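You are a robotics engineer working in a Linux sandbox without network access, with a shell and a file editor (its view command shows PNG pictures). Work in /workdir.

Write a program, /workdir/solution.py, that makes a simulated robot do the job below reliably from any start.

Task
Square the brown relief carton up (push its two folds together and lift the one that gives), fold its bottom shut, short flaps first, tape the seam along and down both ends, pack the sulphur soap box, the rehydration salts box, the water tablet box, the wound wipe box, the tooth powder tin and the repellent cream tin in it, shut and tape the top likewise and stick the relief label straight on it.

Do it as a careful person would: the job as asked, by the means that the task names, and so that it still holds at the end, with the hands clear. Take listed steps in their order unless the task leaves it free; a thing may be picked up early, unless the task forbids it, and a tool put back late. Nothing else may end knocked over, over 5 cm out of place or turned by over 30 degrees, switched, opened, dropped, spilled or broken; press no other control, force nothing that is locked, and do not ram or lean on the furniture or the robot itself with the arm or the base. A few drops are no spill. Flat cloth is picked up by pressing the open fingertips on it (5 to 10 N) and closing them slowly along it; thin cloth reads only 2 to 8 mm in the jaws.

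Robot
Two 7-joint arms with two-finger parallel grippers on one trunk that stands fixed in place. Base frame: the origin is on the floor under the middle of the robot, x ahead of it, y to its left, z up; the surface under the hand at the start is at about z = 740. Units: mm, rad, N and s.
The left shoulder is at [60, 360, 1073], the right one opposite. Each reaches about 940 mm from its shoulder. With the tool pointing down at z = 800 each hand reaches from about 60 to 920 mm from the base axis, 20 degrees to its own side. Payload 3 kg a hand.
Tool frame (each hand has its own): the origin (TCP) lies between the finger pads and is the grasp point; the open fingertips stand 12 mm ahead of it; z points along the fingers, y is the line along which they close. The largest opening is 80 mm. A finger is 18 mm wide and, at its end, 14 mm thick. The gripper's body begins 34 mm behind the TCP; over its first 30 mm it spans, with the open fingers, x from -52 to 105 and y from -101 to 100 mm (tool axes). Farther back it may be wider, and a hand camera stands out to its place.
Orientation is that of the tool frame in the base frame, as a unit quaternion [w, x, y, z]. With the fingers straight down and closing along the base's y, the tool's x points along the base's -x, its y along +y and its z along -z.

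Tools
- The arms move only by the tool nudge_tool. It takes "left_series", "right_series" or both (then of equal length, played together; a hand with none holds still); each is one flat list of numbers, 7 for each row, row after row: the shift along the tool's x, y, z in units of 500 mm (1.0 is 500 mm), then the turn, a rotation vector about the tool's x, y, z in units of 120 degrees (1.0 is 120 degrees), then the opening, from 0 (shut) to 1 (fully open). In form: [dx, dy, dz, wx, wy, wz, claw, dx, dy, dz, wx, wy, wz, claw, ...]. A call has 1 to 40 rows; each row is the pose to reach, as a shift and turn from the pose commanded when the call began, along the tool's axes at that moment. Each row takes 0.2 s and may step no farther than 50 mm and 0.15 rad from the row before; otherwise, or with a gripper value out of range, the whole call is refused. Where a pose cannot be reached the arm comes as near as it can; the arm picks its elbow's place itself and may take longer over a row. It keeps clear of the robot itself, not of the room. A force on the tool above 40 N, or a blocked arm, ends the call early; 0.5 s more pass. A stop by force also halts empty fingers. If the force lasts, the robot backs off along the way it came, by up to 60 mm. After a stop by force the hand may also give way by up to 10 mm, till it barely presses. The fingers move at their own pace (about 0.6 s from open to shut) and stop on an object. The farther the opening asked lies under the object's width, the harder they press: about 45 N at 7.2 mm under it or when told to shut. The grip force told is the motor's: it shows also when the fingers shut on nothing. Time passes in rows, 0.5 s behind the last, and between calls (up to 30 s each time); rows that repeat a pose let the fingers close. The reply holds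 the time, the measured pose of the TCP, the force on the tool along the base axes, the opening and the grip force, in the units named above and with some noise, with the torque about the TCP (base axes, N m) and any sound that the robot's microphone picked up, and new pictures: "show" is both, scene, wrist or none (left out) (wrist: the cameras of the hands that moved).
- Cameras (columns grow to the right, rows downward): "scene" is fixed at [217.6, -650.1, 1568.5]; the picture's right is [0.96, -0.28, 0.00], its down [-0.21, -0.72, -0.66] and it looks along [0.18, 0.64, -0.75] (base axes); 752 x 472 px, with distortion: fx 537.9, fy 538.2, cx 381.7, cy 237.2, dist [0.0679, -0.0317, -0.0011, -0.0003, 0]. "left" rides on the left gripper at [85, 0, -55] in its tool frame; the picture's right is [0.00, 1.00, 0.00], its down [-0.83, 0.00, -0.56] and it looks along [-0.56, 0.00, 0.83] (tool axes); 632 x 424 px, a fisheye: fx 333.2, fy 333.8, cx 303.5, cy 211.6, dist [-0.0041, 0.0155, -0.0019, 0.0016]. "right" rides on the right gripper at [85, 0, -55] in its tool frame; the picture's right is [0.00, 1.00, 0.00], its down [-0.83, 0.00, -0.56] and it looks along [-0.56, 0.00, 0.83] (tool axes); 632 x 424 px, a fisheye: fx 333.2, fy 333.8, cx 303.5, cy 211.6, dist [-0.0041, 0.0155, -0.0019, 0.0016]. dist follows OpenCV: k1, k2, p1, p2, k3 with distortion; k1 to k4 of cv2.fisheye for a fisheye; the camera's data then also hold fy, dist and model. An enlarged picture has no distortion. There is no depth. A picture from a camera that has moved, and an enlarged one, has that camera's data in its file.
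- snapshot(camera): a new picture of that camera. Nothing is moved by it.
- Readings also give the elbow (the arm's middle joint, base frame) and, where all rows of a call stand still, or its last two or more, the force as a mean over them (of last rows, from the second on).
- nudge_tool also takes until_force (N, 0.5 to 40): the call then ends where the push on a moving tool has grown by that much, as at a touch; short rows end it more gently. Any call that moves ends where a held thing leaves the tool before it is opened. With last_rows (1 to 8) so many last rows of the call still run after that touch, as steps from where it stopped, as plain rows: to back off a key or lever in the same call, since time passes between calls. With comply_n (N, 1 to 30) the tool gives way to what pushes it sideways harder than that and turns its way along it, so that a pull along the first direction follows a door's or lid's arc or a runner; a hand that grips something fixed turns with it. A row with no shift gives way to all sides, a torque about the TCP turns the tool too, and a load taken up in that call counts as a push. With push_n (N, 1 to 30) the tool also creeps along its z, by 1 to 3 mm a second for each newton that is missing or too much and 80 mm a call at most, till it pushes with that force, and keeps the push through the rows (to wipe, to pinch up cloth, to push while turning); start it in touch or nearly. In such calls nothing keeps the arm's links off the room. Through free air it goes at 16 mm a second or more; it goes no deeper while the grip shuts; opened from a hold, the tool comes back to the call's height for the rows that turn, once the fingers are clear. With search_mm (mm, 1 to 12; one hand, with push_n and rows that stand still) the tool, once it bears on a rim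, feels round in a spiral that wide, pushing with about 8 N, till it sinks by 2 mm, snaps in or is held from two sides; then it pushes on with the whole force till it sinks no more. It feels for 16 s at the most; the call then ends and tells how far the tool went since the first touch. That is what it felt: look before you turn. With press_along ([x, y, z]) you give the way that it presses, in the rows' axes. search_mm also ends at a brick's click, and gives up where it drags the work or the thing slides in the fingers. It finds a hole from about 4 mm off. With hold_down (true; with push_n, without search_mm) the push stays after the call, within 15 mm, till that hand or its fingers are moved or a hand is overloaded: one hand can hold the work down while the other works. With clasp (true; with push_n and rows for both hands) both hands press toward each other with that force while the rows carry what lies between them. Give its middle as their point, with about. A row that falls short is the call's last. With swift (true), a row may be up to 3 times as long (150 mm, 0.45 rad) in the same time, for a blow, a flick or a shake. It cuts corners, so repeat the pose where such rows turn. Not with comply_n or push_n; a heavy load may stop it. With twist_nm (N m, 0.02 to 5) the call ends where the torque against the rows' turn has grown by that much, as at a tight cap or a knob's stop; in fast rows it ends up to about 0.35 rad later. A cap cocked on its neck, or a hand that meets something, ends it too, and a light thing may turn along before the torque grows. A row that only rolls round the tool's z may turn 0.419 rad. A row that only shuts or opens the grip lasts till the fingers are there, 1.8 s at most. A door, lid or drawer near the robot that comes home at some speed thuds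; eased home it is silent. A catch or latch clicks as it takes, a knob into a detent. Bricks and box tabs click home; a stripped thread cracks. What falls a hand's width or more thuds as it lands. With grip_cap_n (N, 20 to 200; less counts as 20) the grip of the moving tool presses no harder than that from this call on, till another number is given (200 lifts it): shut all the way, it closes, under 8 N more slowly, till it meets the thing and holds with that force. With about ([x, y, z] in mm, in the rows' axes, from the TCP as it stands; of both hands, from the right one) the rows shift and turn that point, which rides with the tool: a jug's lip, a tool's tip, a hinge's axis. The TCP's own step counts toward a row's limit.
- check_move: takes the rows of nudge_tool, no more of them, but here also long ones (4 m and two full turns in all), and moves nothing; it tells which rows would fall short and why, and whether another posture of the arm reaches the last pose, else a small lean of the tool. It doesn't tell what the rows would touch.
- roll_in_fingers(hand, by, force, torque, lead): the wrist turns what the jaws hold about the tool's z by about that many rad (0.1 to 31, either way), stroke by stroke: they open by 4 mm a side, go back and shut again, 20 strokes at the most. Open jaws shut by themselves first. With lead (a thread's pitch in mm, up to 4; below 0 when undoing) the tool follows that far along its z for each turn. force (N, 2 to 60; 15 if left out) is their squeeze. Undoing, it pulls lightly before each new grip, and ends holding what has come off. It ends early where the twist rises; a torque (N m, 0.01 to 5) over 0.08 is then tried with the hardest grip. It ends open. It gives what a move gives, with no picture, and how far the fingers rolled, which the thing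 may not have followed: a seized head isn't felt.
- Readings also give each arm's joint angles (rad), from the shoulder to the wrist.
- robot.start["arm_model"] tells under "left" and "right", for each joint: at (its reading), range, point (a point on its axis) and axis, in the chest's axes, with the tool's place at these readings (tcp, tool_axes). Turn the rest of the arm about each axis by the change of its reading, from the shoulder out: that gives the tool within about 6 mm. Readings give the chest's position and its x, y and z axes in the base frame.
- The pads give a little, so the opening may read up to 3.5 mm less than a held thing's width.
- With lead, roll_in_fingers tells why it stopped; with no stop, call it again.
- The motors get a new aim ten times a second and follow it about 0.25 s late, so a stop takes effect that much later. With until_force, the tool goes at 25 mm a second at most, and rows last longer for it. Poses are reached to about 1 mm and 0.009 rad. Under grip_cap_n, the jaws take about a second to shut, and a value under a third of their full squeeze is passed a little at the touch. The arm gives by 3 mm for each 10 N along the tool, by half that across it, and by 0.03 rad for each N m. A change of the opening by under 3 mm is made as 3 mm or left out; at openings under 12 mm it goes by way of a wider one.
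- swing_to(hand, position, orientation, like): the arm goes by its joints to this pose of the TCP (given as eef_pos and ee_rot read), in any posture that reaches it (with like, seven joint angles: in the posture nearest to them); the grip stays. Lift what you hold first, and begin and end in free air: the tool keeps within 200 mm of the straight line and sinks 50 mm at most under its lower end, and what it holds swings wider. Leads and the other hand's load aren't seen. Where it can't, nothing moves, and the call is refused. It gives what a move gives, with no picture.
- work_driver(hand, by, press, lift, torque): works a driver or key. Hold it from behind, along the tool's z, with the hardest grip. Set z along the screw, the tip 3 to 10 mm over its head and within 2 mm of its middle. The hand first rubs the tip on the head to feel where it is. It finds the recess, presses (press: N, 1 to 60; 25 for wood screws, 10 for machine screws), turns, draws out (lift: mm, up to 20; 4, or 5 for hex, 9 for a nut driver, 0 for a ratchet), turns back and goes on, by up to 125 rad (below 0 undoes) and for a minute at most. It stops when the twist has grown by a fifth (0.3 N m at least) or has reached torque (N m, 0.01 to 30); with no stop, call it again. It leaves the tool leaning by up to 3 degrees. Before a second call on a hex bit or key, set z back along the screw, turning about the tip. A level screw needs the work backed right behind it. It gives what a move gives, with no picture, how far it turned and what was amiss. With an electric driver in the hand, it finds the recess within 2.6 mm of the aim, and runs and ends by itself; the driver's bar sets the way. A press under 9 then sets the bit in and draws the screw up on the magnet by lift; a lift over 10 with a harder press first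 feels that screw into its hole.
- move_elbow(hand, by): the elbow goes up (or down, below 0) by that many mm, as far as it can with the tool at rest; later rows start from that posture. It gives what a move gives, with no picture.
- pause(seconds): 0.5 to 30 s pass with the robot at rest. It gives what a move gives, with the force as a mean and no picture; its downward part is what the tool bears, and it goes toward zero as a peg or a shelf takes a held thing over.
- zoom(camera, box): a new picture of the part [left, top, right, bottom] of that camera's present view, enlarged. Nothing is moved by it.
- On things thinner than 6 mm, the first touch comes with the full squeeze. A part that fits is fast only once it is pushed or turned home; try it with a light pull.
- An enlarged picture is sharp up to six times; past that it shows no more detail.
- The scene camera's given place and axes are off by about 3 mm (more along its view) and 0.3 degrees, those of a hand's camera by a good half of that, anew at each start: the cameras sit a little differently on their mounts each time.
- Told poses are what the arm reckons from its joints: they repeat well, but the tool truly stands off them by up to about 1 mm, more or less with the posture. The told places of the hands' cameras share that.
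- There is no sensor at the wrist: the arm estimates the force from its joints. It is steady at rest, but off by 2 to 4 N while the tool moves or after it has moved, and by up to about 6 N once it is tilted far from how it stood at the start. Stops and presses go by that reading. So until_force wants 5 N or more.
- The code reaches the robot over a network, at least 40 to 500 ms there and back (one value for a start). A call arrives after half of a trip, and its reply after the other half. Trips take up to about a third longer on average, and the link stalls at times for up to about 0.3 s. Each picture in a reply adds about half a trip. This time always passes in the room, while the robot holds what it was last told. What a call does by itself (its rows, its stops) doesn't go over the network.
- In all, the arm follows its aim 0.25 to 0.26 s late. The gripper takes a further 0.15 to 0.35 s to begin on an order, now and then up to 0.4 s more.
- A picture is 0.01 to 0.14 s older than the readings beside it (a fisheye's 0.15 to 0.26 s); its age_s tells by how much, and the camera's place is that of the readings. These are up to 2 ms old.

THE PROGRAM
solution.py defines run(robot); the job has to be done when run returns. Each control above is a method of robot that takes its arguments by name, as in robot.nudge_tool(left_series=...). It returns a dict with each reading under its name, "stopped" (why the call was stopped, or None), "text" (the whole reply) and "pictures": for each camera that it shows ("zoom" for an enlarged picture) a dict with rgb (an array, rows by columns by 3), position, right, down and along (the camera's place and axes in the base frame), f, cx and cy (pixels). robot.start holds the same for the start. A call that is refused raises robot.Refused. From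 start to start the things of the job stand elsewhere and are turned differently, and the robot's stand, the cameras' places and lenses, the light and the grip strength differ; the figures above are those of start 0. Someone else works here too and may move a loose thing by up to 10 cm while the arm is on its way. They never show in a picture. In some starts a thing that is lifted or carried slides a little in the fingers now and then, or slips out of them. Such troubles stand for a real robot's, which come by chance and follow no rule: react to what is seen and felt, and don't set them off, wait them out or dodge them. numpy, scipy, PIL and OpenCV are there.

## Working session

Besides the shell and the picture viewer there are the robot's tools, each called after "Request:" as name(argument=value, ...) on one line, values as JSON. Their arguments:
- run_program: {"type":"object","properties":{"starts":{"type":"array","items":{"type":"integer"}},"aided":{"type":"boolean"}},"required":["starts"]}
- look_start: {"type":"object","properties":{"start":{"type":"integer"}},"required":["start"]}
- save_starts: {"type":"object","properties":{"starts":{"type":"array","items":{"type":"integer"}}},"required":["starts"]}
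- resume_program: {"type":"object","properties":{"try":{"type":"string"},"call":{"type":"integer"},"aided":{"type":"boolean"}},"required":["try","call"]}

Start 0 reads:
time: 0.0
left_eef_pos: [464.0, 264.7, 988.5]
left_ee_rot: [0.0, 0.0, 1.0, 0.0]
left_force: [0.0, 0.0, 0.0]
left_torque: [0.0, 0.0, 0.0]
left_grip_width: 80.0
left_grip_force: 0.0
left_joint angles: [0.098, -0.283, 0.136, 2.609, 0.052, 0.813, 0.192]
left_elbow: [49.0, 350.0, 1399.0]
right_eef_pos: [407.3, -50.8, 1081.6]
right_ee_rot: [0.0, 0.0, 1.0, 0.0]
right_force: [0.0, 0.0, 0.0]
right_torque: [0.0, 0.0, 0.0]
right_grip_width: 80.0
right_grip_force: 0.1
right_joint angles: [0.557, -0.258, 0.161, 2.323, 0.047, 1.073, 0.691]
right_elbow: [52.0, -350.1, 1399.2]
chest position: [-0.1, 0.0, 1073.0]
chest axes: [[1.0, 0.0, 0.0], [0.0, 1.0, 0.0], [0.0, 0.0, 1.0]]
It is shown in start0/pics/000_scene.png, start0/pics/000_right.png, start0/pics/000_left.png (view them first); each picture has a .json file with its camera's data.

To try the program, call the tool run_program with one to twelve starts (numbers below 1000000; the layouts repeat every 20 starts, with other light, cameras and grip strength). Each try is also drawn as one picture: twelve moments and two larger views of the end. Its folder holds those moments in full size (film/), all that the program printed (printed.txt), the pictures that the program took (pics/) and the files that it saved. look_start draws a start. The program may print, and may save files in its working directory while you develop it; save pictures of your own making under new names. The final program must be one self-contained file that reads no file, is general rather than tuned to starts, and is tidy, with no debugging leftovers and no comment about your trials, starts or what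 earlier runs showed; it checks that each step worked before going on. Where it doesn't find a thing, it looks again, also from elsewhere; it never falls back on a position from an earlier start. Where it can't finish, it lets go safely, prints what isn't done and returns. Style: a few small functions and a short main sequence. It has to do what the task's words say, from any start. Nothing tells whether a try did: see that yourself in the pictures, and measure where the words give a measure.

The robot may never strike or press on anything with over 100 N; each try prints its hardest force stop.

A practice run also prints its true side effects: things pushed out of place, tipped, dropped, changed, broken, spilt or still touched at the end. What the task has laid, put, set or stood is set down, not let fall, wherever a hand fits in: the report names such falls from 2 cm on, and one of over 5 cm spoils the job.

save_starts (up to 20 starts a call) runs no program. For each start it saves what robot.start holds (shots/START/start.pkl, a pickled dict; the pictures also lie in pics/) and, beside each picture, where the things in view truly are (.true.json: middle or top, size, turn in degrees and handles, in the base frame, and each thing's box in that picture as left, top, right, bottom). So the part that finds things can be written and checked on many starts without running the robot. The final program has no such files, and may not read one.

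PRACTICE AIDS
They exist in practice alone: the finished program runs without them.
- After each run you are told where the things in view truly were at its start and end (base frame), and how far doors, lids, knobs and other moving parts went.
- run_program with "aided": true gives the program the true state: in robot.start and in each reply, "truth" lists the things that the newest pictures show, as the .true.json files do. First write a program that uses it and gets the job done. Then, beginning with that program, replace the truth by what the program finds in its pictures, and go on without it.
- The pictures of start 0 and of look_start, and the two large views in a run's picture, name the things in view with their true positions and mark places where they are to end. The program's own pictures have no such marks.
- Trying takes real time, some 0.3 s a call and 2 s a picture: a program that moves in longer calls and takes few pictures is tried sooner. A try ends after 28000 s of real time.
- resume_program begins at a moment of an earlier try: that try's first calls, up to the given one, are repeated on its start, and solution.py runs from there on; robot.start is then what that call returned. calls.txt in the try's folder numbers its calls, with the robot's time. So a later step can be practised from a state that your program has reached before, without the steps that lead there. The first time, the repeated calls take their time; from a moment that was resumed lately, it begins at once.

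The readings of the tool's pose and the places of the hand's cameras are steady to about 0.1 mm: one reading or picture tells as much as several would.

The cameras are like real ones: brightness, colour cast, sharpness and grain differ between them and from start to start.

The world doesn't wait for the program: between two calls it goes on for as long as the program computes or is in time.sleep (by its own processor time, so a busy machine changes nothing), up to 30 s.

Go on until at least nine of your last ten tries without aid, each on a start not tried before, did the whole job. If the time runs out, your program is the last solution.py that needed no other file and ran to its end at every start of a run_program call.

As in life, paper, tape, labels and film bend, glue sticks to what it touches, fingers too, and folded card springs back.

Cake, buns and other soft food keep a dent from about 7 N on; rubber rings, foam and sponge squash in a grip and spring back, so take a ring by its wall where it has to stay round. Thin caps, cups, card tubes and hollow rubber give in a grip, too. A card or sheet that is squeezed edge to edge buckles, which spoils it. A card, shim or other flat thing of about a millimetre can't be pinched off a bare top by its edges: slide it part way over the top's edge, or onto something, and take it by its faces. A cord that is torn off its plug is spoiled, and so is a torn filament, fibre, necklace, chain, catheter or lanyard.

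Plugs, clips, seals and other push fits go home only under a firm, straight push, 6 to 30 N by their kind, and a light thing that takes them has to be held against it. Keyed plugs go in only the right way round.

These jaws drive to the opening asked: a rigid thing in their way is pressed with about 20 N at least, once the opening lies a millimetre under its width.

```bash
cd /workdir; ls -laR . | head -50; cat start0/pics/*.json; nproc; free -g; python3 -c "import cv2,scipy,numpy,sys;print(cv2.__version__,scipy.__version__,numpy.__version__,sys.version)"
```

```text
.:
total 16
drwxr-xr-x  4 agent agent 4096 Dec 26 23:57 .
drwxr-xr-x 22 root  root  4096 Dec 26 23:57 ..
drwxr-xr-x  2 agent agent 4096 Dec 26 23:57 pics
drwxr-xr-x  3 agent agent 4096 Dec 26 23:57 start0

./pics:
total 8
drwxr-xr-x 2 agent agent 4096 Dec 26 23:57 .
drwxr-xr-x 4 agent agent 4096 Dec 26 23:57 ..

./start0:
total 12
drwxr-xr-x 3 agent agent 4096 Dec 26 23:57 .
drwxr-xr-x 4 agent agent 4096 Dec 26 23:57 ..
drwxr-xr-x 2 agent agent 4096 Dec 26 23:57 pics

./start0/pics:
total 1232
drwxr-xr-x 2 agent agent   4096 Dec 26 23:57 .
drwxr-xr-x 3 agent agent   4096 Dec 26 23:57 ..
-rw-r--r-- 1 agent agent    272 Jan  1  1970 000_left.json
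-rw-r--r-- 1 agent agent 356714 Jan  1  1970 000_left.png
-rw-r--r-- 1 agent agent    272 Jan  1  1970 000_right.json
-rw-r--r-- 1 agent agent 380163 Jan  1  1970 000_right.png
-rw-r--r-- 1 agent agent    276 Jan  1  1970 000_scene.json
-rw-r--r-- 1 agent agent 499128 Jan  1  1970 000_scene.png
{"position": [380.0, 264.1, 1042.6], "right": [0.0006, 1.0, -0.0002], "down": [0.8273, -0.0004, 0.5619], "along": [0.5619, -0.0005, -0.8273], "f": 333.2, "cx": 303.5, "cy": 211.6, "fy": 333.8, "dist": [-0.0041, 0.0155, -0.0019, 0.0016], "model": "fisheye", "age_s": 0.223}{"position": [322.2, -51.2, 1137.8], "right": [0.0012, 1.0, -0.0005], "down": [0.8277, -0.0007, 0.5612], "along": [0.5612, -0.0011, -0.8277], "f": 333.2, "cx": 303.5, "cy": 211.6, "fy": 333.8, "dist": [-0.0041, 0.0155, -0.0019, 0.0016], "model": "fisheye", "age_s": 0.223}{"position": [217.6, -650.1, 1568.5], "right": [0.9601, -0.2796, 0.0], "down": [-0.2096, -0.7199, -0.6616], "along": [0.185, 0.6353, -0.7498], "f": 537.9, "cx": 381.7, "cy": 237.2, "fy": 538.2, "dist": [0.0679, -0.0317, -0.0011, -0.0003, 0], "model": "radial", "age_s": 0.087}2
               total        used        free      shared  buff/cache   available
Mem:               3           0           3           0           0           3
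Swap:              0           0           0
4.12.0 1.16.1 2.3.5 3.13.15 (main, Aug  5 2026, 12:25:43) [GCC 15.3.0]
```

View /workdir/start0/pics/000_scene.png

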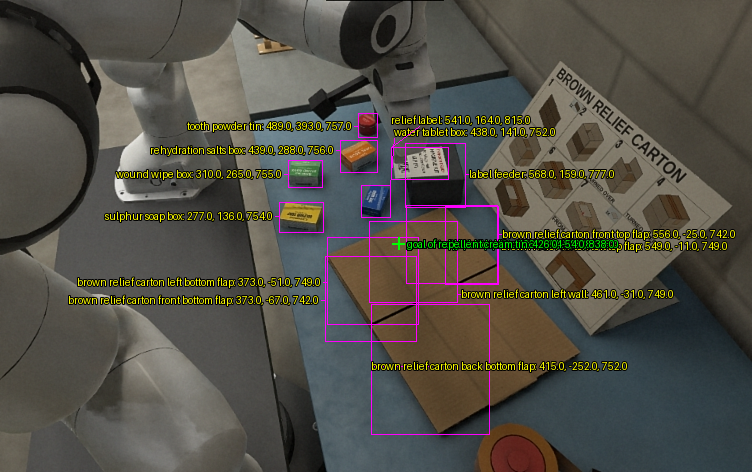

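View /workdir/start0/pics/000_right.png

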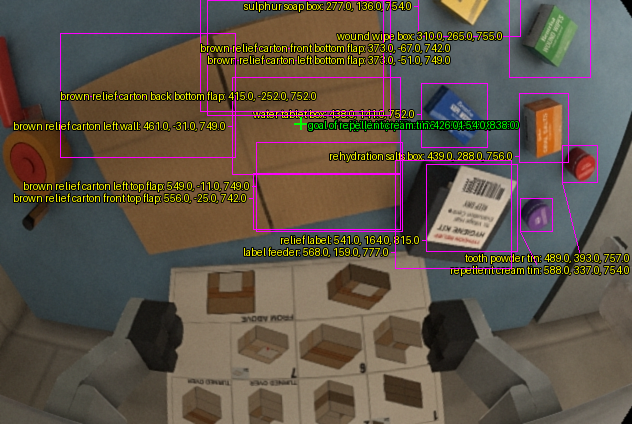

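View /workdir/start0/pics/000_left.png

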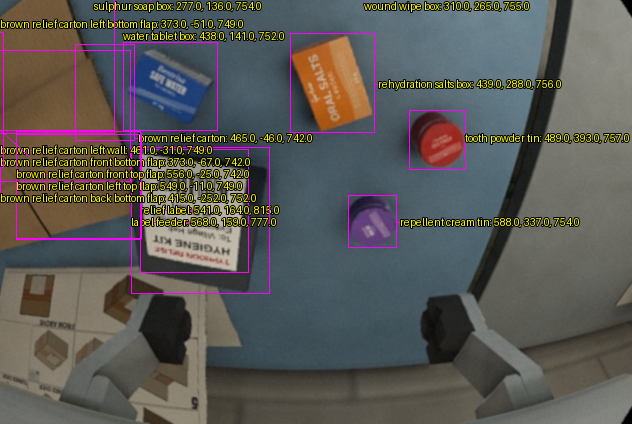

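Request:
save_starts(starts=[0,1,2,3,4,5,6,7,8,9,10,11,12,13,14,15,16,17,18,19])

```text
shots/0: start.pkl, pics/000_scene.true.json, pics/000_right.true.json, pics/000_left.true.json
shots/1: start.pkl, pics/000_scene.true.json, pics/000_right.true.json, pics/000_left.true.json
shots/2: start.pkl, pics/000_scene.true.json, pics/000_right.true.json, pics/000_left.true.json
shots/3: start.pkl, pics/000_scene.true.json, pics/000_right.true.json, pics/000_left.true.json
shots/4: start.pkl, pics/000_scene.true.json, pics/000_right.true.json, pics/000_left.true.json
shots/5: start.pkl, pics/000_scene.true.json, pics/000_right.true.json, pics/000_left.true.json
shots/6: start.pkl, pics/000_scene.true.json, pics/000_right.true.json, pics/000_left.true.json
shots/7: start.pkl, pics/000_scene.true.json, pics/000_right.true.json, pics/000_left.true.json
shots/8: start.pkl, pics/000_scene.true.json, pics/000_right.true.json, pics/000_left.true.json
shots/9: start.pkl, pics/000_scene.true.json, pics/000_right.true.json, pics/000_left.true.json
shots/10: start.pkl, pics/000_scene.true.json, pics/000_right.true.json, pics/000_left.true.json
shots/11: start.pkl, pics/000_scene.true.json, pics/000_right.true.json, pics/000_left.true.json
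shots/12: start.pkl, pics/000_scene.true.json, pics/000_right.true.json, pics/000_left.true.json
shots/13: start.pkl, pics/000_scene.true.json, pics/000_right.true.json, pics/000_left.true.json
shots/14: start.pkl, pics/000_scene.true.json, pics/000_right.true.json, pics/000_left.true.json
shots/15: start.pkl, pics/000_scene.true.json, pics/000_right.true.json, pics/000_left.true.json
shots/16: start.pkl, pics/000_scene.true.json, pics/000_right.true.json, pics/000_left.true.json
shots/17: start.pkl, pics/000_scene.true.json, pics/000_right.true.json, pics/000_left.true.json
shots/18: start.pkl, pics/000_scene.true.json, pics/000_right.true.json, pics/000_left.true.json
shots/19: start.pkl, pics/000_scene.true.json, pics/000_right.true.json, pics/000_left.true.json
```

```bash
cd /workdir; ls shots/0 shots/0/pics; cat shots/0/pics/000_scene.true.json; echo; python3 -c "
import pickle
d=pickle.load(open('shots/0/start.pkl','rb'))
for k,v in d.items():
    if k=='pictures':
        for c,p in v.items(): print(c,{kk:(vv if kk!='rgb' else vv.shape) for kk,vv in p.items()})
    else: print(k,v)
"
```

```text
shots/0:
pics
start.pkl

shots/0/pics:
000_left.json
000_left.png
000_left.true.json
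000_right.json
000_right.png
000_right.true.json
000_scene.json
000_scene.png
000_scene.true.json
{"time_s": 0.0, "things": [{"name": "brown relief carton", "centre": [465.0, -46.0, 742.0], "size": [220.0, 91.0, 4.0], "yaw": -77.0, "tilt": 0, "foot_top_z": [740.0, 743.0]}, {"name": "sulphur soap box", "centre": [277.0, 136.0, 754.0], "size": [78.0, 48.0, 28.0], "yaw": 154.0, "tilt": 0, "foot_top_z": [740.0, 768.0], "box": [279, 202, 323, 232]}, {"name": "brown relief carton inside", "top": [426.0, -54.0, 838.0], "size": [208.0, 178.0], "yaw": -77.0}, {"name": "rehydration salts box", "centre": [439.0, 288.0, 756.0], "size": [72.0, 48.0, 32.0], "yaw": -159.0, "tilt": 0, "foot_top_z": [740.0, 772.0], "box": [340, 140, 377, 172]}, {"name": "water tablet box", "centre": [438.0, 141.0, 752.0], "size": [70.0, 42.0, 24.0], "yaw": 58.0, "tilt": 0, "foot_top_z": [740.0, 764.0], "box": [361, 185, 390, 217]}, {"name": "wound wipe box", "centre": [310.0, 265.0, 755.0], "size": [66.0, 50.0, 30.0], "yaw": 160.0, "tilt": 0, "foot_top_z": [740.0, 770.0], "box": [288, 160, 322, 187]}, {"name": "tooth powder tin", "centre": [489.0, 393.0, 757.0], "size": [46.0, 46.0, 34.0], "yaw": 120.0, "tilt": 0, "foot_top_z": [740.0, 774.0], "box": [358, 113, 377, 137]}, {"name": "repellent cream tin", "centre": [588.0, 337.0, 754.0], "size": [50.0, 50.0, 28.0], "yaw": -146.0, "tilt": 0, "foot_top_z": [740.0, 768.0]}, {"name": "relief label", "centre": [541.0, 164.0, 815.0], "size": [91.0, 110.0, 0.0], "yaw": -101.0, "tilt": 0, "foot_top_z": [814.0, 816.0], "box": [391, 147, 448, 179]}, {"name": "label feeder", "centre": [568.0, 159.0, 777.0], "size": [120.0, 118.0, 75.0], "yaw": -101.0, "tilt": 0, "foot_top_z": [740.0, 815.0], "box": [405, 143, 465, 207]}, {"name": "brown relief carton left bottom flap",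 "centre": [373.0, -51.0, 749.0], "handles": [[342.0, -90.0, 750.0]], "moves": "turns", "axis": [0.22, -0.97, 0.03], "pivot": [420.0, -40.0, 749.0], "now": 0.0, "shut_open": [90.0, 0.0], "box": [327, 237, 418, 324]}, {"name": "brown relief carton left wall", "centre": [461.0, -31.0, 749.0], "moves": "turns", "axis": [-0.98, -0.22, 0.0], "pivot": [482.0, -124.0, 751.0], "now": 2.0, "shut_open": [90.0, 0.0], "box": [369, 221, 457, 302]}, {"name": "brown relief carton front bottom flap", "centre": [373.0, -67.0, 742.0], "handles": [[326.0, -41.0, 742.0]], "moves": "turns", "axis": [-0.22, 0.98, 0.0], "pivot": [420.0, -56.0, 742.0], "now": 0.0, "shut_open": [90.0, 0.0], "box": [325, 256, 416, 341]}, {"name": "brown relief carton left top flap", "centre": [549.0, -11.0, 749.0], "handles": [[588.0, -2.0, 749.0]], "moves": "turns", "axis": [-0.22, 0.97, -0.03], "pivot": [502.0, -22.0, 749.0], "now": 0.0, "shut_open": [90.0, 0.0], "box": [406, 205, 497, 283]}, {"name": "brown relief carton front top flap", "centre": [556.0, -25.0, 742.0], "handles": [[595.0, -16.0, 742.0]], "moves": "turns", "axis": [0.22, -0.98, 0.0], "pivot": [509.0, -36.0, 742.0], "now": 0.0, "shut_open": [90.0, 0.0], "box": [445, 206, 498, 284]}, {"name": "brown relief carton back bottom flap", "centre": [415.0, -252.0, 752.0], "handles": [[384.0, -295.0, 752.0]], "moves": "turns", "axis": [0.22, -0.98, 0.0], "pivot": [462.0, -241.0, 752.0], "now": 0.0, "shut_open": [90.0, 0.0], "box": [371, 304, 489, 434]}]}
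stopped None
text time: 0.0
left_eef_pos: [464.0, 264.7, 988.5]
left_ee_rot: [0.0, 0.0, 1.0, 0.0]
left_force: [0.0, 0.0, 0.0]
left_torque: [0.0, 0.0, 0.0]
left_grip_width: 80.0
left_grip_force: 0.0
left_joint angles: [0.098, -0.283, 0.136, 2.609, 0.052, 0.813, 0.192]
left_elbow: [49.0, 350.0, 1399.0]
right_eef_pos: [407.3, -50.8, 1081.6]
right_ee_rot: [0.0, 0.0, 1.0, 0.0]
right_force: [0.0, 0.0, 0.0]
right_torque: [0.0, 0.0, 0.0]
right_grip_width: 80.0
right_grip_force: 0.1
right_joint angles: [0.557, -0.258, 0.161, 2.323, 0.047, 1.073, 0.691]
right_elbow: [52.0, -350.1, 1399.2]
chest position: [-0.1, 0.0, 1073.0]
chest axes: [[1.0, 0.0, 0.0], [0.0, 1.0, 0.0], [0.0, 0.0, 1.0]]
time 0.0
left_eef_pos [464.0, 264.7, 988.5]
left_ee_rot [0.0, 0.0, 1.0, 0.0]
left_force [0.0, 0.0, 0.0]
left_torque [0.0, 0.0, 0.0]
left_grip_width 80.0
left_grip_force 0.0
left_joint angles [0.098, -0.283, 0.136, 2.609, 0.052, 0.813, 0.192]
left_elbow [49.0, 350.0, 1399.0]
right_eef_pos [407.3, -50.8, 1081.6]
right_ee_rot [0.0, 0.0, 1.0, 0.0]
right_force [0.0, 0.0, 0.0]
right_torque [0.0, 0.0, 0.0]
right_grip_width 80.0
right_grip_force 0.1
right_joint angles [0.557, -0.258, 0.161, 2.323, 0.047, 1.073, 0.691]
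right_elbow [52.0, -350.1, 1399.2]
chest position [-0.1, 0.0, 1073.0]
chest axes [[1.0, 0.0, 0.0], [0.0, 1.0, 0.0], [0.0, 0.0, 1.0]]
scene {'position': array([ 217.6, -650.1, 1568.5]), 'right': array([ 0.9601, -0.2796,  0.    ]), 'down': array([-0.2096, -0.7199, -0.6616]), 'along': array([ 0.185 ,  0.6353, -0.7498]), 'f': 537.9, 'cx': 381.7, 'cy': 237.2, 'fy': 538.2, 'dist': array([ 0.0679, -0.0317, -0.0011, -0.0003,  0.    ]), 'model': 'radial', 'age_s': 0.087, 'rgb': (472, 752, 3)}
right {'position': array([ 322.2,  -51.2, 1137.8]), 'right': array([ 1.2e-03,  1.0e+00, -5.0e-04]), 'down': array([ 8.277e-01, -7.000e-04,  5.612e-01]), 'along': array([ 0.5612, -0.0011, -0.8277]), 'f': 333.2, 'cx': 303.5, 'cy': 211.6, 'fy': 333.8, 'dist': array([-0.0041,  0.0155, -0.0019,  0.0016]), 'model': 'fisheye', 'age_s': 0.223, 'rgb': (424, 632, 3)}
left {'position': array([ 380. ,  264.1, 1042.6]), 'right': array([ 6.e-04,  1.e+00, -2.e-04]), 'down': array([ 8.273e-01, -4.000e-04,  5.619e-01]), 'along': array([ 5.619e-01, -5.000e-04, -8.273e-01]), 'f': 333.2, 'cx': 303.5, 'cy': 211.6, 'fy': 333.8, 'dist': array([-0.0041,  0.0155, -0.0019,  0.0016]), 'model': 'fisheye', 'age_s': 0.223, 'rgb': (424, 632, 3)}
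arm_model {'left': {'at': [0.09704, -0.28327, 0.13666, 2.60944, 0.05236, 0.81332, 0.19234], 'range': [[-2.86234, 2.86234], [-1.72788, 1.72788], [-2.86234, 2.86234], [0.10472, 3.03687], [-2.86234, 2.86234], [-0.57596, 3.12414], [-3.64774, 2.07694]], 'point': [[60.0, 360.0, 0.0], [60.0, 360.0, 0.0], [-27.9, 368.6, 303.4], [49.1, 349.8, 326.2], [377.8, 281.4, 122.4], [377.8, 281.4, 122.4], [464.2, 264.6, 15.4]], 'axis': [[0.0, 0.0, -1.0], [0.0969, 0.9953, 0.0], [0.2782, -0.0271, -0.9601], [0.2261, 0.9734, 0.0381], [-0.7134, 0.1389, 0.6869], [0.1911, 0.9816, 0.0], [-0.0003, 0.0001, 1.0]], 'slides': [False, False, False, False, False, False, False], 'tcp': [464.2, 264.6, -84.6], 'tool_axes': [[-1.0, -0.0001, -0.0003], [-0.0001, 1.0, -0.0001], [0.0003, -0.0001, -1.0]]}, 'right': {'at': [0.55746, -0.25779, 0.16022, 2.32286, 0.04643, 1.0739, 0.69063], 'range': [[-2.86234, 2.86234], [-1.72788, 1.72788], [-2.86234, 2.86234], [0.10472, 3.03687], [-2.86234, 2.86234], [-0.57596, 3.12414], [-3.64774, 2.07694]], 'point': [[60.0, -360.0, 0.0], [60.0, -360.0, 0.0], [-8.4, -402.6, 305.6], [51.5, -349.8, 326.3], [339.6, -106.9, 215.6], [339.6, -106.9, 215.6], [407.5, -50.9, 108.6]], 'axis': [[0.0, 0.0, 1.0], [-0.529, 0.8486, 0.0], [-0.2163, -0.1348, 0.967], [-0.6531, 0.7562, -0.0407], [0.6777, 0.5597, -0.4769], [-0.6367, 0.7711, 0.0001], [-0.0003, -0.0001, -1.0]], 'slides': [False, False, False, False, False, False, False], 'tcp': [407.4, -50.9, 8.6], 'tool_axes': [[-1.0, 0.0004, 0.0003], [0.0004, 1.0, -0.0001], [-0.0003, -0.0001, -1.0]]}}
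```

```bash
cd /workdir; mkdir -p v; python3 -c "
import pickle,numpy as np
from PIL import Image
for k in range(0,20,4):
  ims=[pickle.load(open(f'shots/{i}/start.pkl','rb'))['pictures']['scene']['rgb'] for i in range(k,k+4)]
  print([i.shape for i in ims])
  Image.fromarray(np.vstack([np.hstack(ims[:2]),np.hstack(ims[2:])])).save(f'v/sc{k}.png')
"
python3 -c "
import json,glob
for i in range(20):
    seen={}
    for c in ['scene','left','right']:
        for t in json.load(open(f'/workdir/shots/{i}/pics/000_{c}.true.json'))['things']:
            seen[t['name']]=t
    print(i)
    for n,t in seen.items():
        if 'size' in t: print('   ',n,t.get('centre',t.get('top')),t['size'],t['yaw'],t.get('foot_top_z'))
" | head -150
```

```text
[(472, 752, 3), (472, 752, 3), (472, 752, 3), (472, 752, 3)]
[(472, 752, 3), (472, 752, 3), (472, 752, 3), (472, 752, 3)]
[(472, 752, 3), (472, 752, 3), (472, 752, 3), (472, 752, 3)]
[(472, 752, 3), (472, 752, 3), (472, 752, 3), (472, 752, 3)]
[(472, 752, 3), (472, 752, 3), (472, 752, 3), (472, 752, 3)]
0
    brown relief carton [465.0, -46.0, 742.0] [220.0, 91.0, 4.0] -77.0 [740.0, 743.0]
    sulphur soap box [277.0, 136.0, 754.0] [78.0, 48.0, 28.0] 154.0 [740.0, 768.0]
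    brown relief carton inside [426.0, -54.0, 838.0] [208.0, 178.0] -77.0 None
    rehydration salts box [439.0, 288.0, 756.0] [72.0, 48.0, 32.0] -159.0 [740.0, 772.0]
    water tablet box [438.0, 141.0, 752.0] [70.0, 42.0, 24.0] 58.0 [740.0, 764.0]
    wound wipe box [310.0, 265.0, 755.0] [66.0, 50.0, 30.0] 160.0 [740.0, 770.0]
    tooth powder tin [489.0, 393.0, 757.0] [46.0, 46.0, 34.0] 120.0 [740.0, 774.0]
    repellent cream tin [588.0, 337.0, 754.0] [50.0, 50.0, 28.0] -146.0 [740.0, 768.0]
    relief label [541.0, 164.0, 815.0] [91.0, 110.0, 0.0] -101.0 [814.0, 816.0]
    label feeder [568.0, 159.0, 777.0] [120.0, 118.0, 75.0] -101.0 [740.0, 815.0]
1
    brown relief carton [435.0, -172.0, 742.0] [220.0, 91.0, 4.0] -69.0 [740.0, 743.0]
    sulphur soap box [281.0, 138.0, 754.0] [78.0, 48.0, 28.0] 87.0 [740.0, 768.0]
    brown relief carton inside [398.0, -186.0, 838.0] [208.0, 178.0] -69.0 None
    rehydration salts box [449.0, 249.0, 756.0] [72.0, 48.0, 32.0] 94.0 [740.0, 772.0]
    water tablet box [356.0, 186.0, 752.0] [70.0, 42.0, 24.0] -82.0 [740.0, 764.0]
    wound wipe box [327.0, 39.0, 755.0] [66.0, 50.0, 30.0] -167.0 [740.0, 770.0]
    tooth powder tin [361.0, 314.0, 757.0] [46.0, 46.0, 34.0] -125.0 [740.0, 774.0]
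    repellent cream tin [643.0, 242.0, 754.0] [50.0, 50.0, 28.0] 112.0 [740.0, 768.0]
    relief label [453.0, 59.0, 815.0] [91.0, 110.0, 0.0] -82.0 [814.0, 816.0]
    label feeder [481.0, 63.0, 777.0] [120.0, 118.0, 75.0] -82.0 [740.0, 815.0]
2
    brown relief carton [474.0, -235.0, 742.0] [220.0, 91.0, 4.0] -77.0 [740.0, 743.0]
    sulphur soap box [457.0, 142.0, 754.0] [78.0, 48.0, 28.0] 134.0 [740.0, 768.0]
    brown relief carton inside [435.0, -243.0, 838.0] [208.0, 178.0] -77.0 None
    rehydration salts box [481.0, 11.0, 756.0] [72.0, 48.0, 32.0] -164.0 [740.0, 772.0]
    water tablet box [581.0, 120.0, 752.0] [70.0, 42.0, 24.0] 178.0 [740.0, 764.0]
    wound wipe box [442.0, -72.0, 755.0] [66.0, 50.0, 30.0] -174.0 [740.0, 770.0]
    tooth powder tin [666.0, 91.0, 757.0] [46.0, 46.0, 34.0] -93.0 [740.0, 774.0]
    repellent cream tin [728.0, 169.0, 754.0] [50.0, 50.0, 28.0] -162.0 [740.0, 768.0]
    relief label [655.0, -25.0, 815.0] [91.0, 110.0, 0.0] -92.0 [814.0, 816.0]
    label feeder [683.0, -25.0, 777.0] [120.0, 118.0, 75.0] -92.0 [740.0, 815.0]
3
    brown relief carton [403.0, -85.0, 742.0] [220.0, 91.0, 4.0] -90.0 [740.0, 743.0]
    sulphur soap box [290.0, 134.0, 754.0] [78.0, 48.0, 28.0] 53.0 [740.0, 768.0]
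    brown relief carton inside [363.0, -85.0, 838.0] [208.0, 178.0] -90.0 None
    rehydration salts box [424.0, 316.0, 756.0] [72.0, 48.0, 32.0] 82.0 [740.0, 772.0]
    water tablet box [286.0, 251.0, 752.0] [70.0, 42.0, 24.0] -121.0 [740.0, 764.0]
    wound wipe box [397.0, 193.0, 755.0] [66.0, 50.0, 30.0] 33.0 [740.0, 770.0]
    tooth powder tin [543.0, 265.0, 757.0] [46.0, 46.0, 34.0] -21.0 [740.0, 774.0]
    repellent cream tin [629.0, 251.0, 754.0] [50.0, 50.0, 28.0] -128.0 [740.0, 768.0]
    relief label [516.0, 116.0, 815.0] [91.0, 110.0, 0.0] -90.0 [814.0, 816.0]
    carton leaflet [757.0, -180.0, 873.0] [420.0, 193.0, 265.0] -90.0 [740.0, 1005.0]
    label feeder [544.0, 116.0, 777.0] [120.0, 118.0, 75.0] -90.0 [740.0, 815.0]
4
    brown relief carton [419.0, -103.0, 742.0] [220.0, 91.0, 4.0] -78.0 [740.0, 743.0]
    sulphur soap box [507.0, 180.0, 754.0] [78.0, 48.0, 28.0] 135.0 [740.0, 768.0]
    brown relief carton inside [380.0, -111.0, 838.0] [208.0, 178.0] -78.0 None
    rehydration salts box [381.0, 215.0, 756.0] [72.0, 48.0, 32.0] 175.0 [740.0, 772.0]
    water tablet box [541.0, 299.0, 752.0] [70.0, 42.0, 24.0] 54.0 [740.0, 764.0]
    wound wipe box [458.0, 77.0, 755.0] [66.0, 50.0, 30.0] 129.0 [740.0, 770.0]
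    tooth powder tin [673.0, 247.0, 757.0] [46.0, 46.0, 34.0] -121.0 [740.0, 774.0]
    repellent cream tin [759.0, 245.0, 754.0] [50.0, 50.0, 28.0] -87.0 [740.0, 768.0]
    relief label [639.0, 122.0, 815.0] [91.0, 110.0, 0.0] -83.0 [814.0, 816.0]
    red tape gun [579.0, -460.0, 769.0] [307.0, 125.0, 58.0] -22.0 [740.0, 798.0]
5
    brown relief carton [608.0, -55.0, 742.0] [220.0, 91.0, 4.0] -125.0 [740.0, 743.0]
    sulphur soap box [442.0, 136.0, 754.0] [78.0, 48.0, 28.0] -124.0 [740.0, 768.0]
    brown relief carton inside [575.0, -32.0, 838.0] [208.0, 178.0] -125.0 None
    rehydration salts box [575.0, 217.0, 756.0] [72.0, 48.0, 32.0] 3.0 [740.0, 772.0]
    water tablet box [455.0, 317.0, 752.0] [70.0, 42.0, 24.0] -93.0 [740.0, 764.0]
    wound wipe box [585.0, 325.0, 755.0] [66.0, 50.0, 30.0] 127.0 [740.0, 770.0]
    tooth powder tin [568.0, 133.0, 757.0] [46.0, 46.0, 34.0] -81.0 [740.0, 774.0]
    repellent cream tin [714.0, 349.0, 754.0] [50.0, 50.0, 28.0] 38.0 [740.0, 768.0]
    relief label [682.0, 171.0, 815.0] [91.0, 110.0, 0.0] -87.0 [814.0, 816.0]
6
    brown relief carton [471.0, -220.0, 742.0] [220.0, 91.0, 4.0] -70.0 [740.0, 743.0]
    sulphur soap box [389.0, 59.0, 754.0] [78.0, 48.0, 28.0] 168.0 [740.0, 768.0]
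    brown relief carton inside [434.0, -234.0, 838.0] [208.0, 178.0] -70.0 None
    rehydration salts box [509.0, 73.0, 756.0] [72.0, 48.0, 32.0] 154.0 [740.0, 772.0]
    water tablet box [388.0, 179.0, 752.0] [70.0, 42.0, 24.0] -61.0 [740.0, 764.0]
    wound wipe box [517.0, -34.0, 755.0] [66.0, 50.0, 30.0] 74.0 [740.0, 770.0]
    tooth powder tin [718.0, 177.0, 757.0] [46.0, 46.0, 34.0] 107.0 [740.0, 774.0]
    repellent cream tin [639.0, 122.0, 754.0] [50.0, 50.0, 28.0] -61.0 [740.0, 768.0]
    relief label [639.0, 7.0, 815.0] [91.0, 110.0, 0.0] -103.0 [814.0, 816.0]
    label feeder [666.0, 1.0, 777.0] [120.0, 118.0, 75.0] -103.0 [740.0, 815.0]
7
    brown relief carton [403.0, -85.0, 742.0] [220.0, 91.0, 4.0] -90.0 [740.0, 743.0]
    sulphur soap box [428.0, 329.0, 754.0] [78.0, 48.0, 28.0] 153.0 [740.0, 768.0]
    brown relief carton inside [363.0, -85.0, 838.0] [208.0, 178.0] -90.0 None
    rehydration salts box [383.0, 220.0, 756.0] [72.0, 48.0, 32.0] -88.0 [740.0, 772.0]
    water tablet box [270.0, 140.0, 752.0] [70.0, 42.0, 24.0] -107.0 [740.0, 764.0]
    wound wipe box [401.0, 85.0, 755.0] [66.0, 50.0, 30.0] -57.0 [740.0, 770.0]
    tooth powder tin [337.0, 305.0, 757.0] [46.0, 46.0, 34.0] 45.0 [740.0, 774.0]
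    repellent cream tin [646.0, 223.0, 754.0] [50.0, 50.0, 28.0] 97.0 [740.0, 768.0]
    relief label [516.0, 116.0, 815.0] [91.0, 110.0, 0.0] -90.0 [814.0, 816.0]
    label feeder [544.0, 116.0, 777.0] [120.0, 118.0, 75.0] -90.0 [740.0, 815.0]
    carton leaflet [757.0, -180.0, 873.0] [420.0, 193.0, 265.0] -90.0 [740.0, 1005.0]
8
    brown relief carton [403.0, -235.0, 742.0] [220.0, 91.0, 4.0] -90.0 [740.0, 743.0]
    sulphur soap box [279.0, -74.0, 754.0] [78.0, 48.0, 28.0] 87.0 [740.0, 768.0]
    brown relief carton inside [363.0, -235.0, 838.0] [208.0, 178.0] -90.0 None
    rehydration salts box [400.0, 62.0, 756.0] [72.0, 48.0, 32.0] -102.0 [740.0, 772.0]
    water tablet box [271.0, 114.0, 752.0] [70.0, 42.0, 24.0] 140.0 [740.0, 764.0]
    wound wipe box [604.0, 161.0, 755.0] [66.0, 50.0, 30.0] -171.0 [740.0, 770.0]
    tooth powder tin [418.0, 173.0, 757.0] [46.0, 46.0, 34.0] -168.0 [740.0, 774.0]
    repellent cream tin [504.0, 170.0, 754.0] [50.0, 50.0, 28.0] 111.0 [740.0, 768.0]
    relief label [516.0, -34.0, 815.0] [91.0, 110.0, 0.0] -90.0 [814.0, 816.0]
    carton leaflet [757.0, -330.0, 873.0] [420.0, 193.0, 265.0] -90.0 [740.0, 1005.0]
    label feeder [544.0, -34.0, 777.0] [120.0, 118.0, 75.0] -90.0 [740.0, 815.0]
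9
    brown relief carton [503.0, -135.0, 742.0] [220.0, 91.0, 4.0] -90.0 [740.0, 743.0]
    sulphur soap box [462.0, 265.0, 754.0] [78.0, 48.0, 28.0] 143.0 [740.0, 768.0]
    brown relief carton inside [463.0, -135.0, 838.0] [208.0, 178.0] -90.0 None
    rehydration salts box [531.0, 170.0, 756.0] [72.0, 48.0, 32.0] 7.0 [740.0, 772.0]
    water tablet box [424.0, 130.0, 752.0] [70.0, 42.0, 24.0] -120.0 [740.0, 764.0]
    wound wipe box [452.0, 12.0, 755.0] [66.0, 50.0, 30.0] 3.0 [740.0, 770.0]
    tooth powder tin [566.0, 250.0, 757.0] [46.0, 46.0, 34.0] 28.0 [740.0, 774.0]
    repellent cream tin [664.0, 230.0, 754.0] [50.0, 50.0, 28.0] -23.0 [740.0, 768.0]
    relief label [616.0, 66.0, 815.0] [91.0, 110.0, 0.0] -90.0 [814.0, 816.0]
    carton leaflet [857.0, -230.0, 873.0] [420.0, 193.0, 265.0] -90.0 [740.0, 1005.0]
    label feeder [644.0, 66.0, 777.0] [120.0, 118.0, 75.0] -90.0 [740.0, 815.0]
10
    brown relief carton [463.0, -234.0, 742.0] [220.0, 91.0, 4.0] -61.0 [740.0, 743.0]
    sulphur soap box [334.0, -41.0, 754.0] [78.0, 48.0, 28.0] 179.0 [740.0, 768.0]
    brown relief carton inside [428.0, -253.0, 838.0] [208.0, 178.0] -61.0 None
    rehydration salts box [566.0, 240.0, 756.0] [72.0, 48.0, 32.0] 114.0 [740.0, 772.0]
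    water tablet box [351.0, 184.0, 752.0] [70.0, 42.0, 24.0] 132.0 [740.0, 764.0]
    wound wipe box [458.0, 172.0, 755.0] [66.0, 50.0, 30.0] -92.0 [740.0, 770.0]
    tooth powder tin [400.0, 43.0, 757.0] [46.0, 46.0, 34.0] -89.0 [740.0, 774.0]
    repellent cream tin [672.0, 155.0, 754.0] [50.0, 50.0, 28.0] 103.0 [740.0, 768.0]
    relief label [586.0, 12.0, 815.0] [91.0, 110.0, 0.0] -82.0 [814.0, 816.0]
    label feeder [613.0, 16.0, 777.0] [120.0, 118.0, 75.0] -82.0 [740.0, 815.0]
11
    brown relief carton [376.0, -173.0, 742.0] [220.0, 91.0, 4.0] -92.0 [740.0, 743.0]
    sulphur soap box [291.0, 48.0, 754.0] [78.0, 48.0, 28.0] -173.0 [740.0, 768.0]
    brown relief carton inside [336.0, -172.0, 838.0] [208.0, 178.0] -92.0 None
    rehydration salts box [373.0, 207.0, 756.0] [72.0, 48.0, 32.0] 99.0 [740.0, 772.0]
    water tablet box [249.0, 248.0, 752.0] [70.0, 42.0, 24.0] 87.0 [740.0, 764.0]
    wound wipe box [373.0, 17.0, 755.0] [66.0, 50.0, 30.0] 89.0 [740.0, 770.0]
    tooth powder tin [618.0, 247.0, 757.0] [46.0, 46.0, 34.0] 124.0 [740.0, 774.0]
    repellent cream tin [496.0, 250.0, 754.0] [50.0, 50.0, 28.0] 163.0 [740.0, 768.0]
    relief label [516.0, 66.0, 815.0] [91.0, 110.0, 0.0] -90.0 [814.0, 816.0]
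    label feeder [544.0, 66.0, 777.0] [120.0, 118.0, 75.0] -90.0 [740.0, 815.0]
    carton leaflet [757.0, -230.0, 873.0] [420.0, 193.0, 265.0] -90.0 [740.0, 1005.0]
12
    brown relief carton [436.0, -162.0, 742.0] [220.0, 91.0, 4.0] -105.0 [740.0, 743.0]
    sulphur soap box [505.0, 200.0, 754.0] [78.0, 48.0, 28.0] 8.0 [740.0, 768.0]
    brown relief carton inside [398.0, -152.0, 838.0] [208.0, 178.0] -105.0 None
    rehydration salts box [337.0, 177.0, 756.0] [72.0, 48.0, 32.0] -81.0 [740.0, 772.0]
    water tablet box [254.0, 208.0, 752.0] [70.0, 42.0, 24.0] 110.0 [740.0, 764.0]
    wound wipe box [309.0, 56.0, 755.0] [66.0, 50.0, 30.0] -45.0 [740.0, 770.0]
    tooth powder tin [648.0, 189.0, 757.0] [46.0, 46.0, 34.0] -63.0 [740.0, 774.0]
    repellent cream tin [421.0, 210.0, 754.0] [50.0, 50.0, 28.0] -178.0 [740.0, 768.0]
    relief label [508.0, 59.0, 815.0] [91.0, 110.0, 0.0] -88.0 [814.0, 816.0]
    carton leaflet [772.0, -321.0, 873.0] [420.0, 193.0, 265.0] -101.0 [740.0, 1005.0]
    label feeder [536.0, 60.0, 777.0] [120.0, 118.0, 75.0] -88.0 [740.0, 815.0]
13
    brown relief carton [499.0, -118.0, 742.0] [220.0, 91.0, 4.0] -80.0 [740.0, 743.0]Exception ignored on flushing sys.stdout:
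BrokenPipeError: [Errno 32] Broken pipe
```

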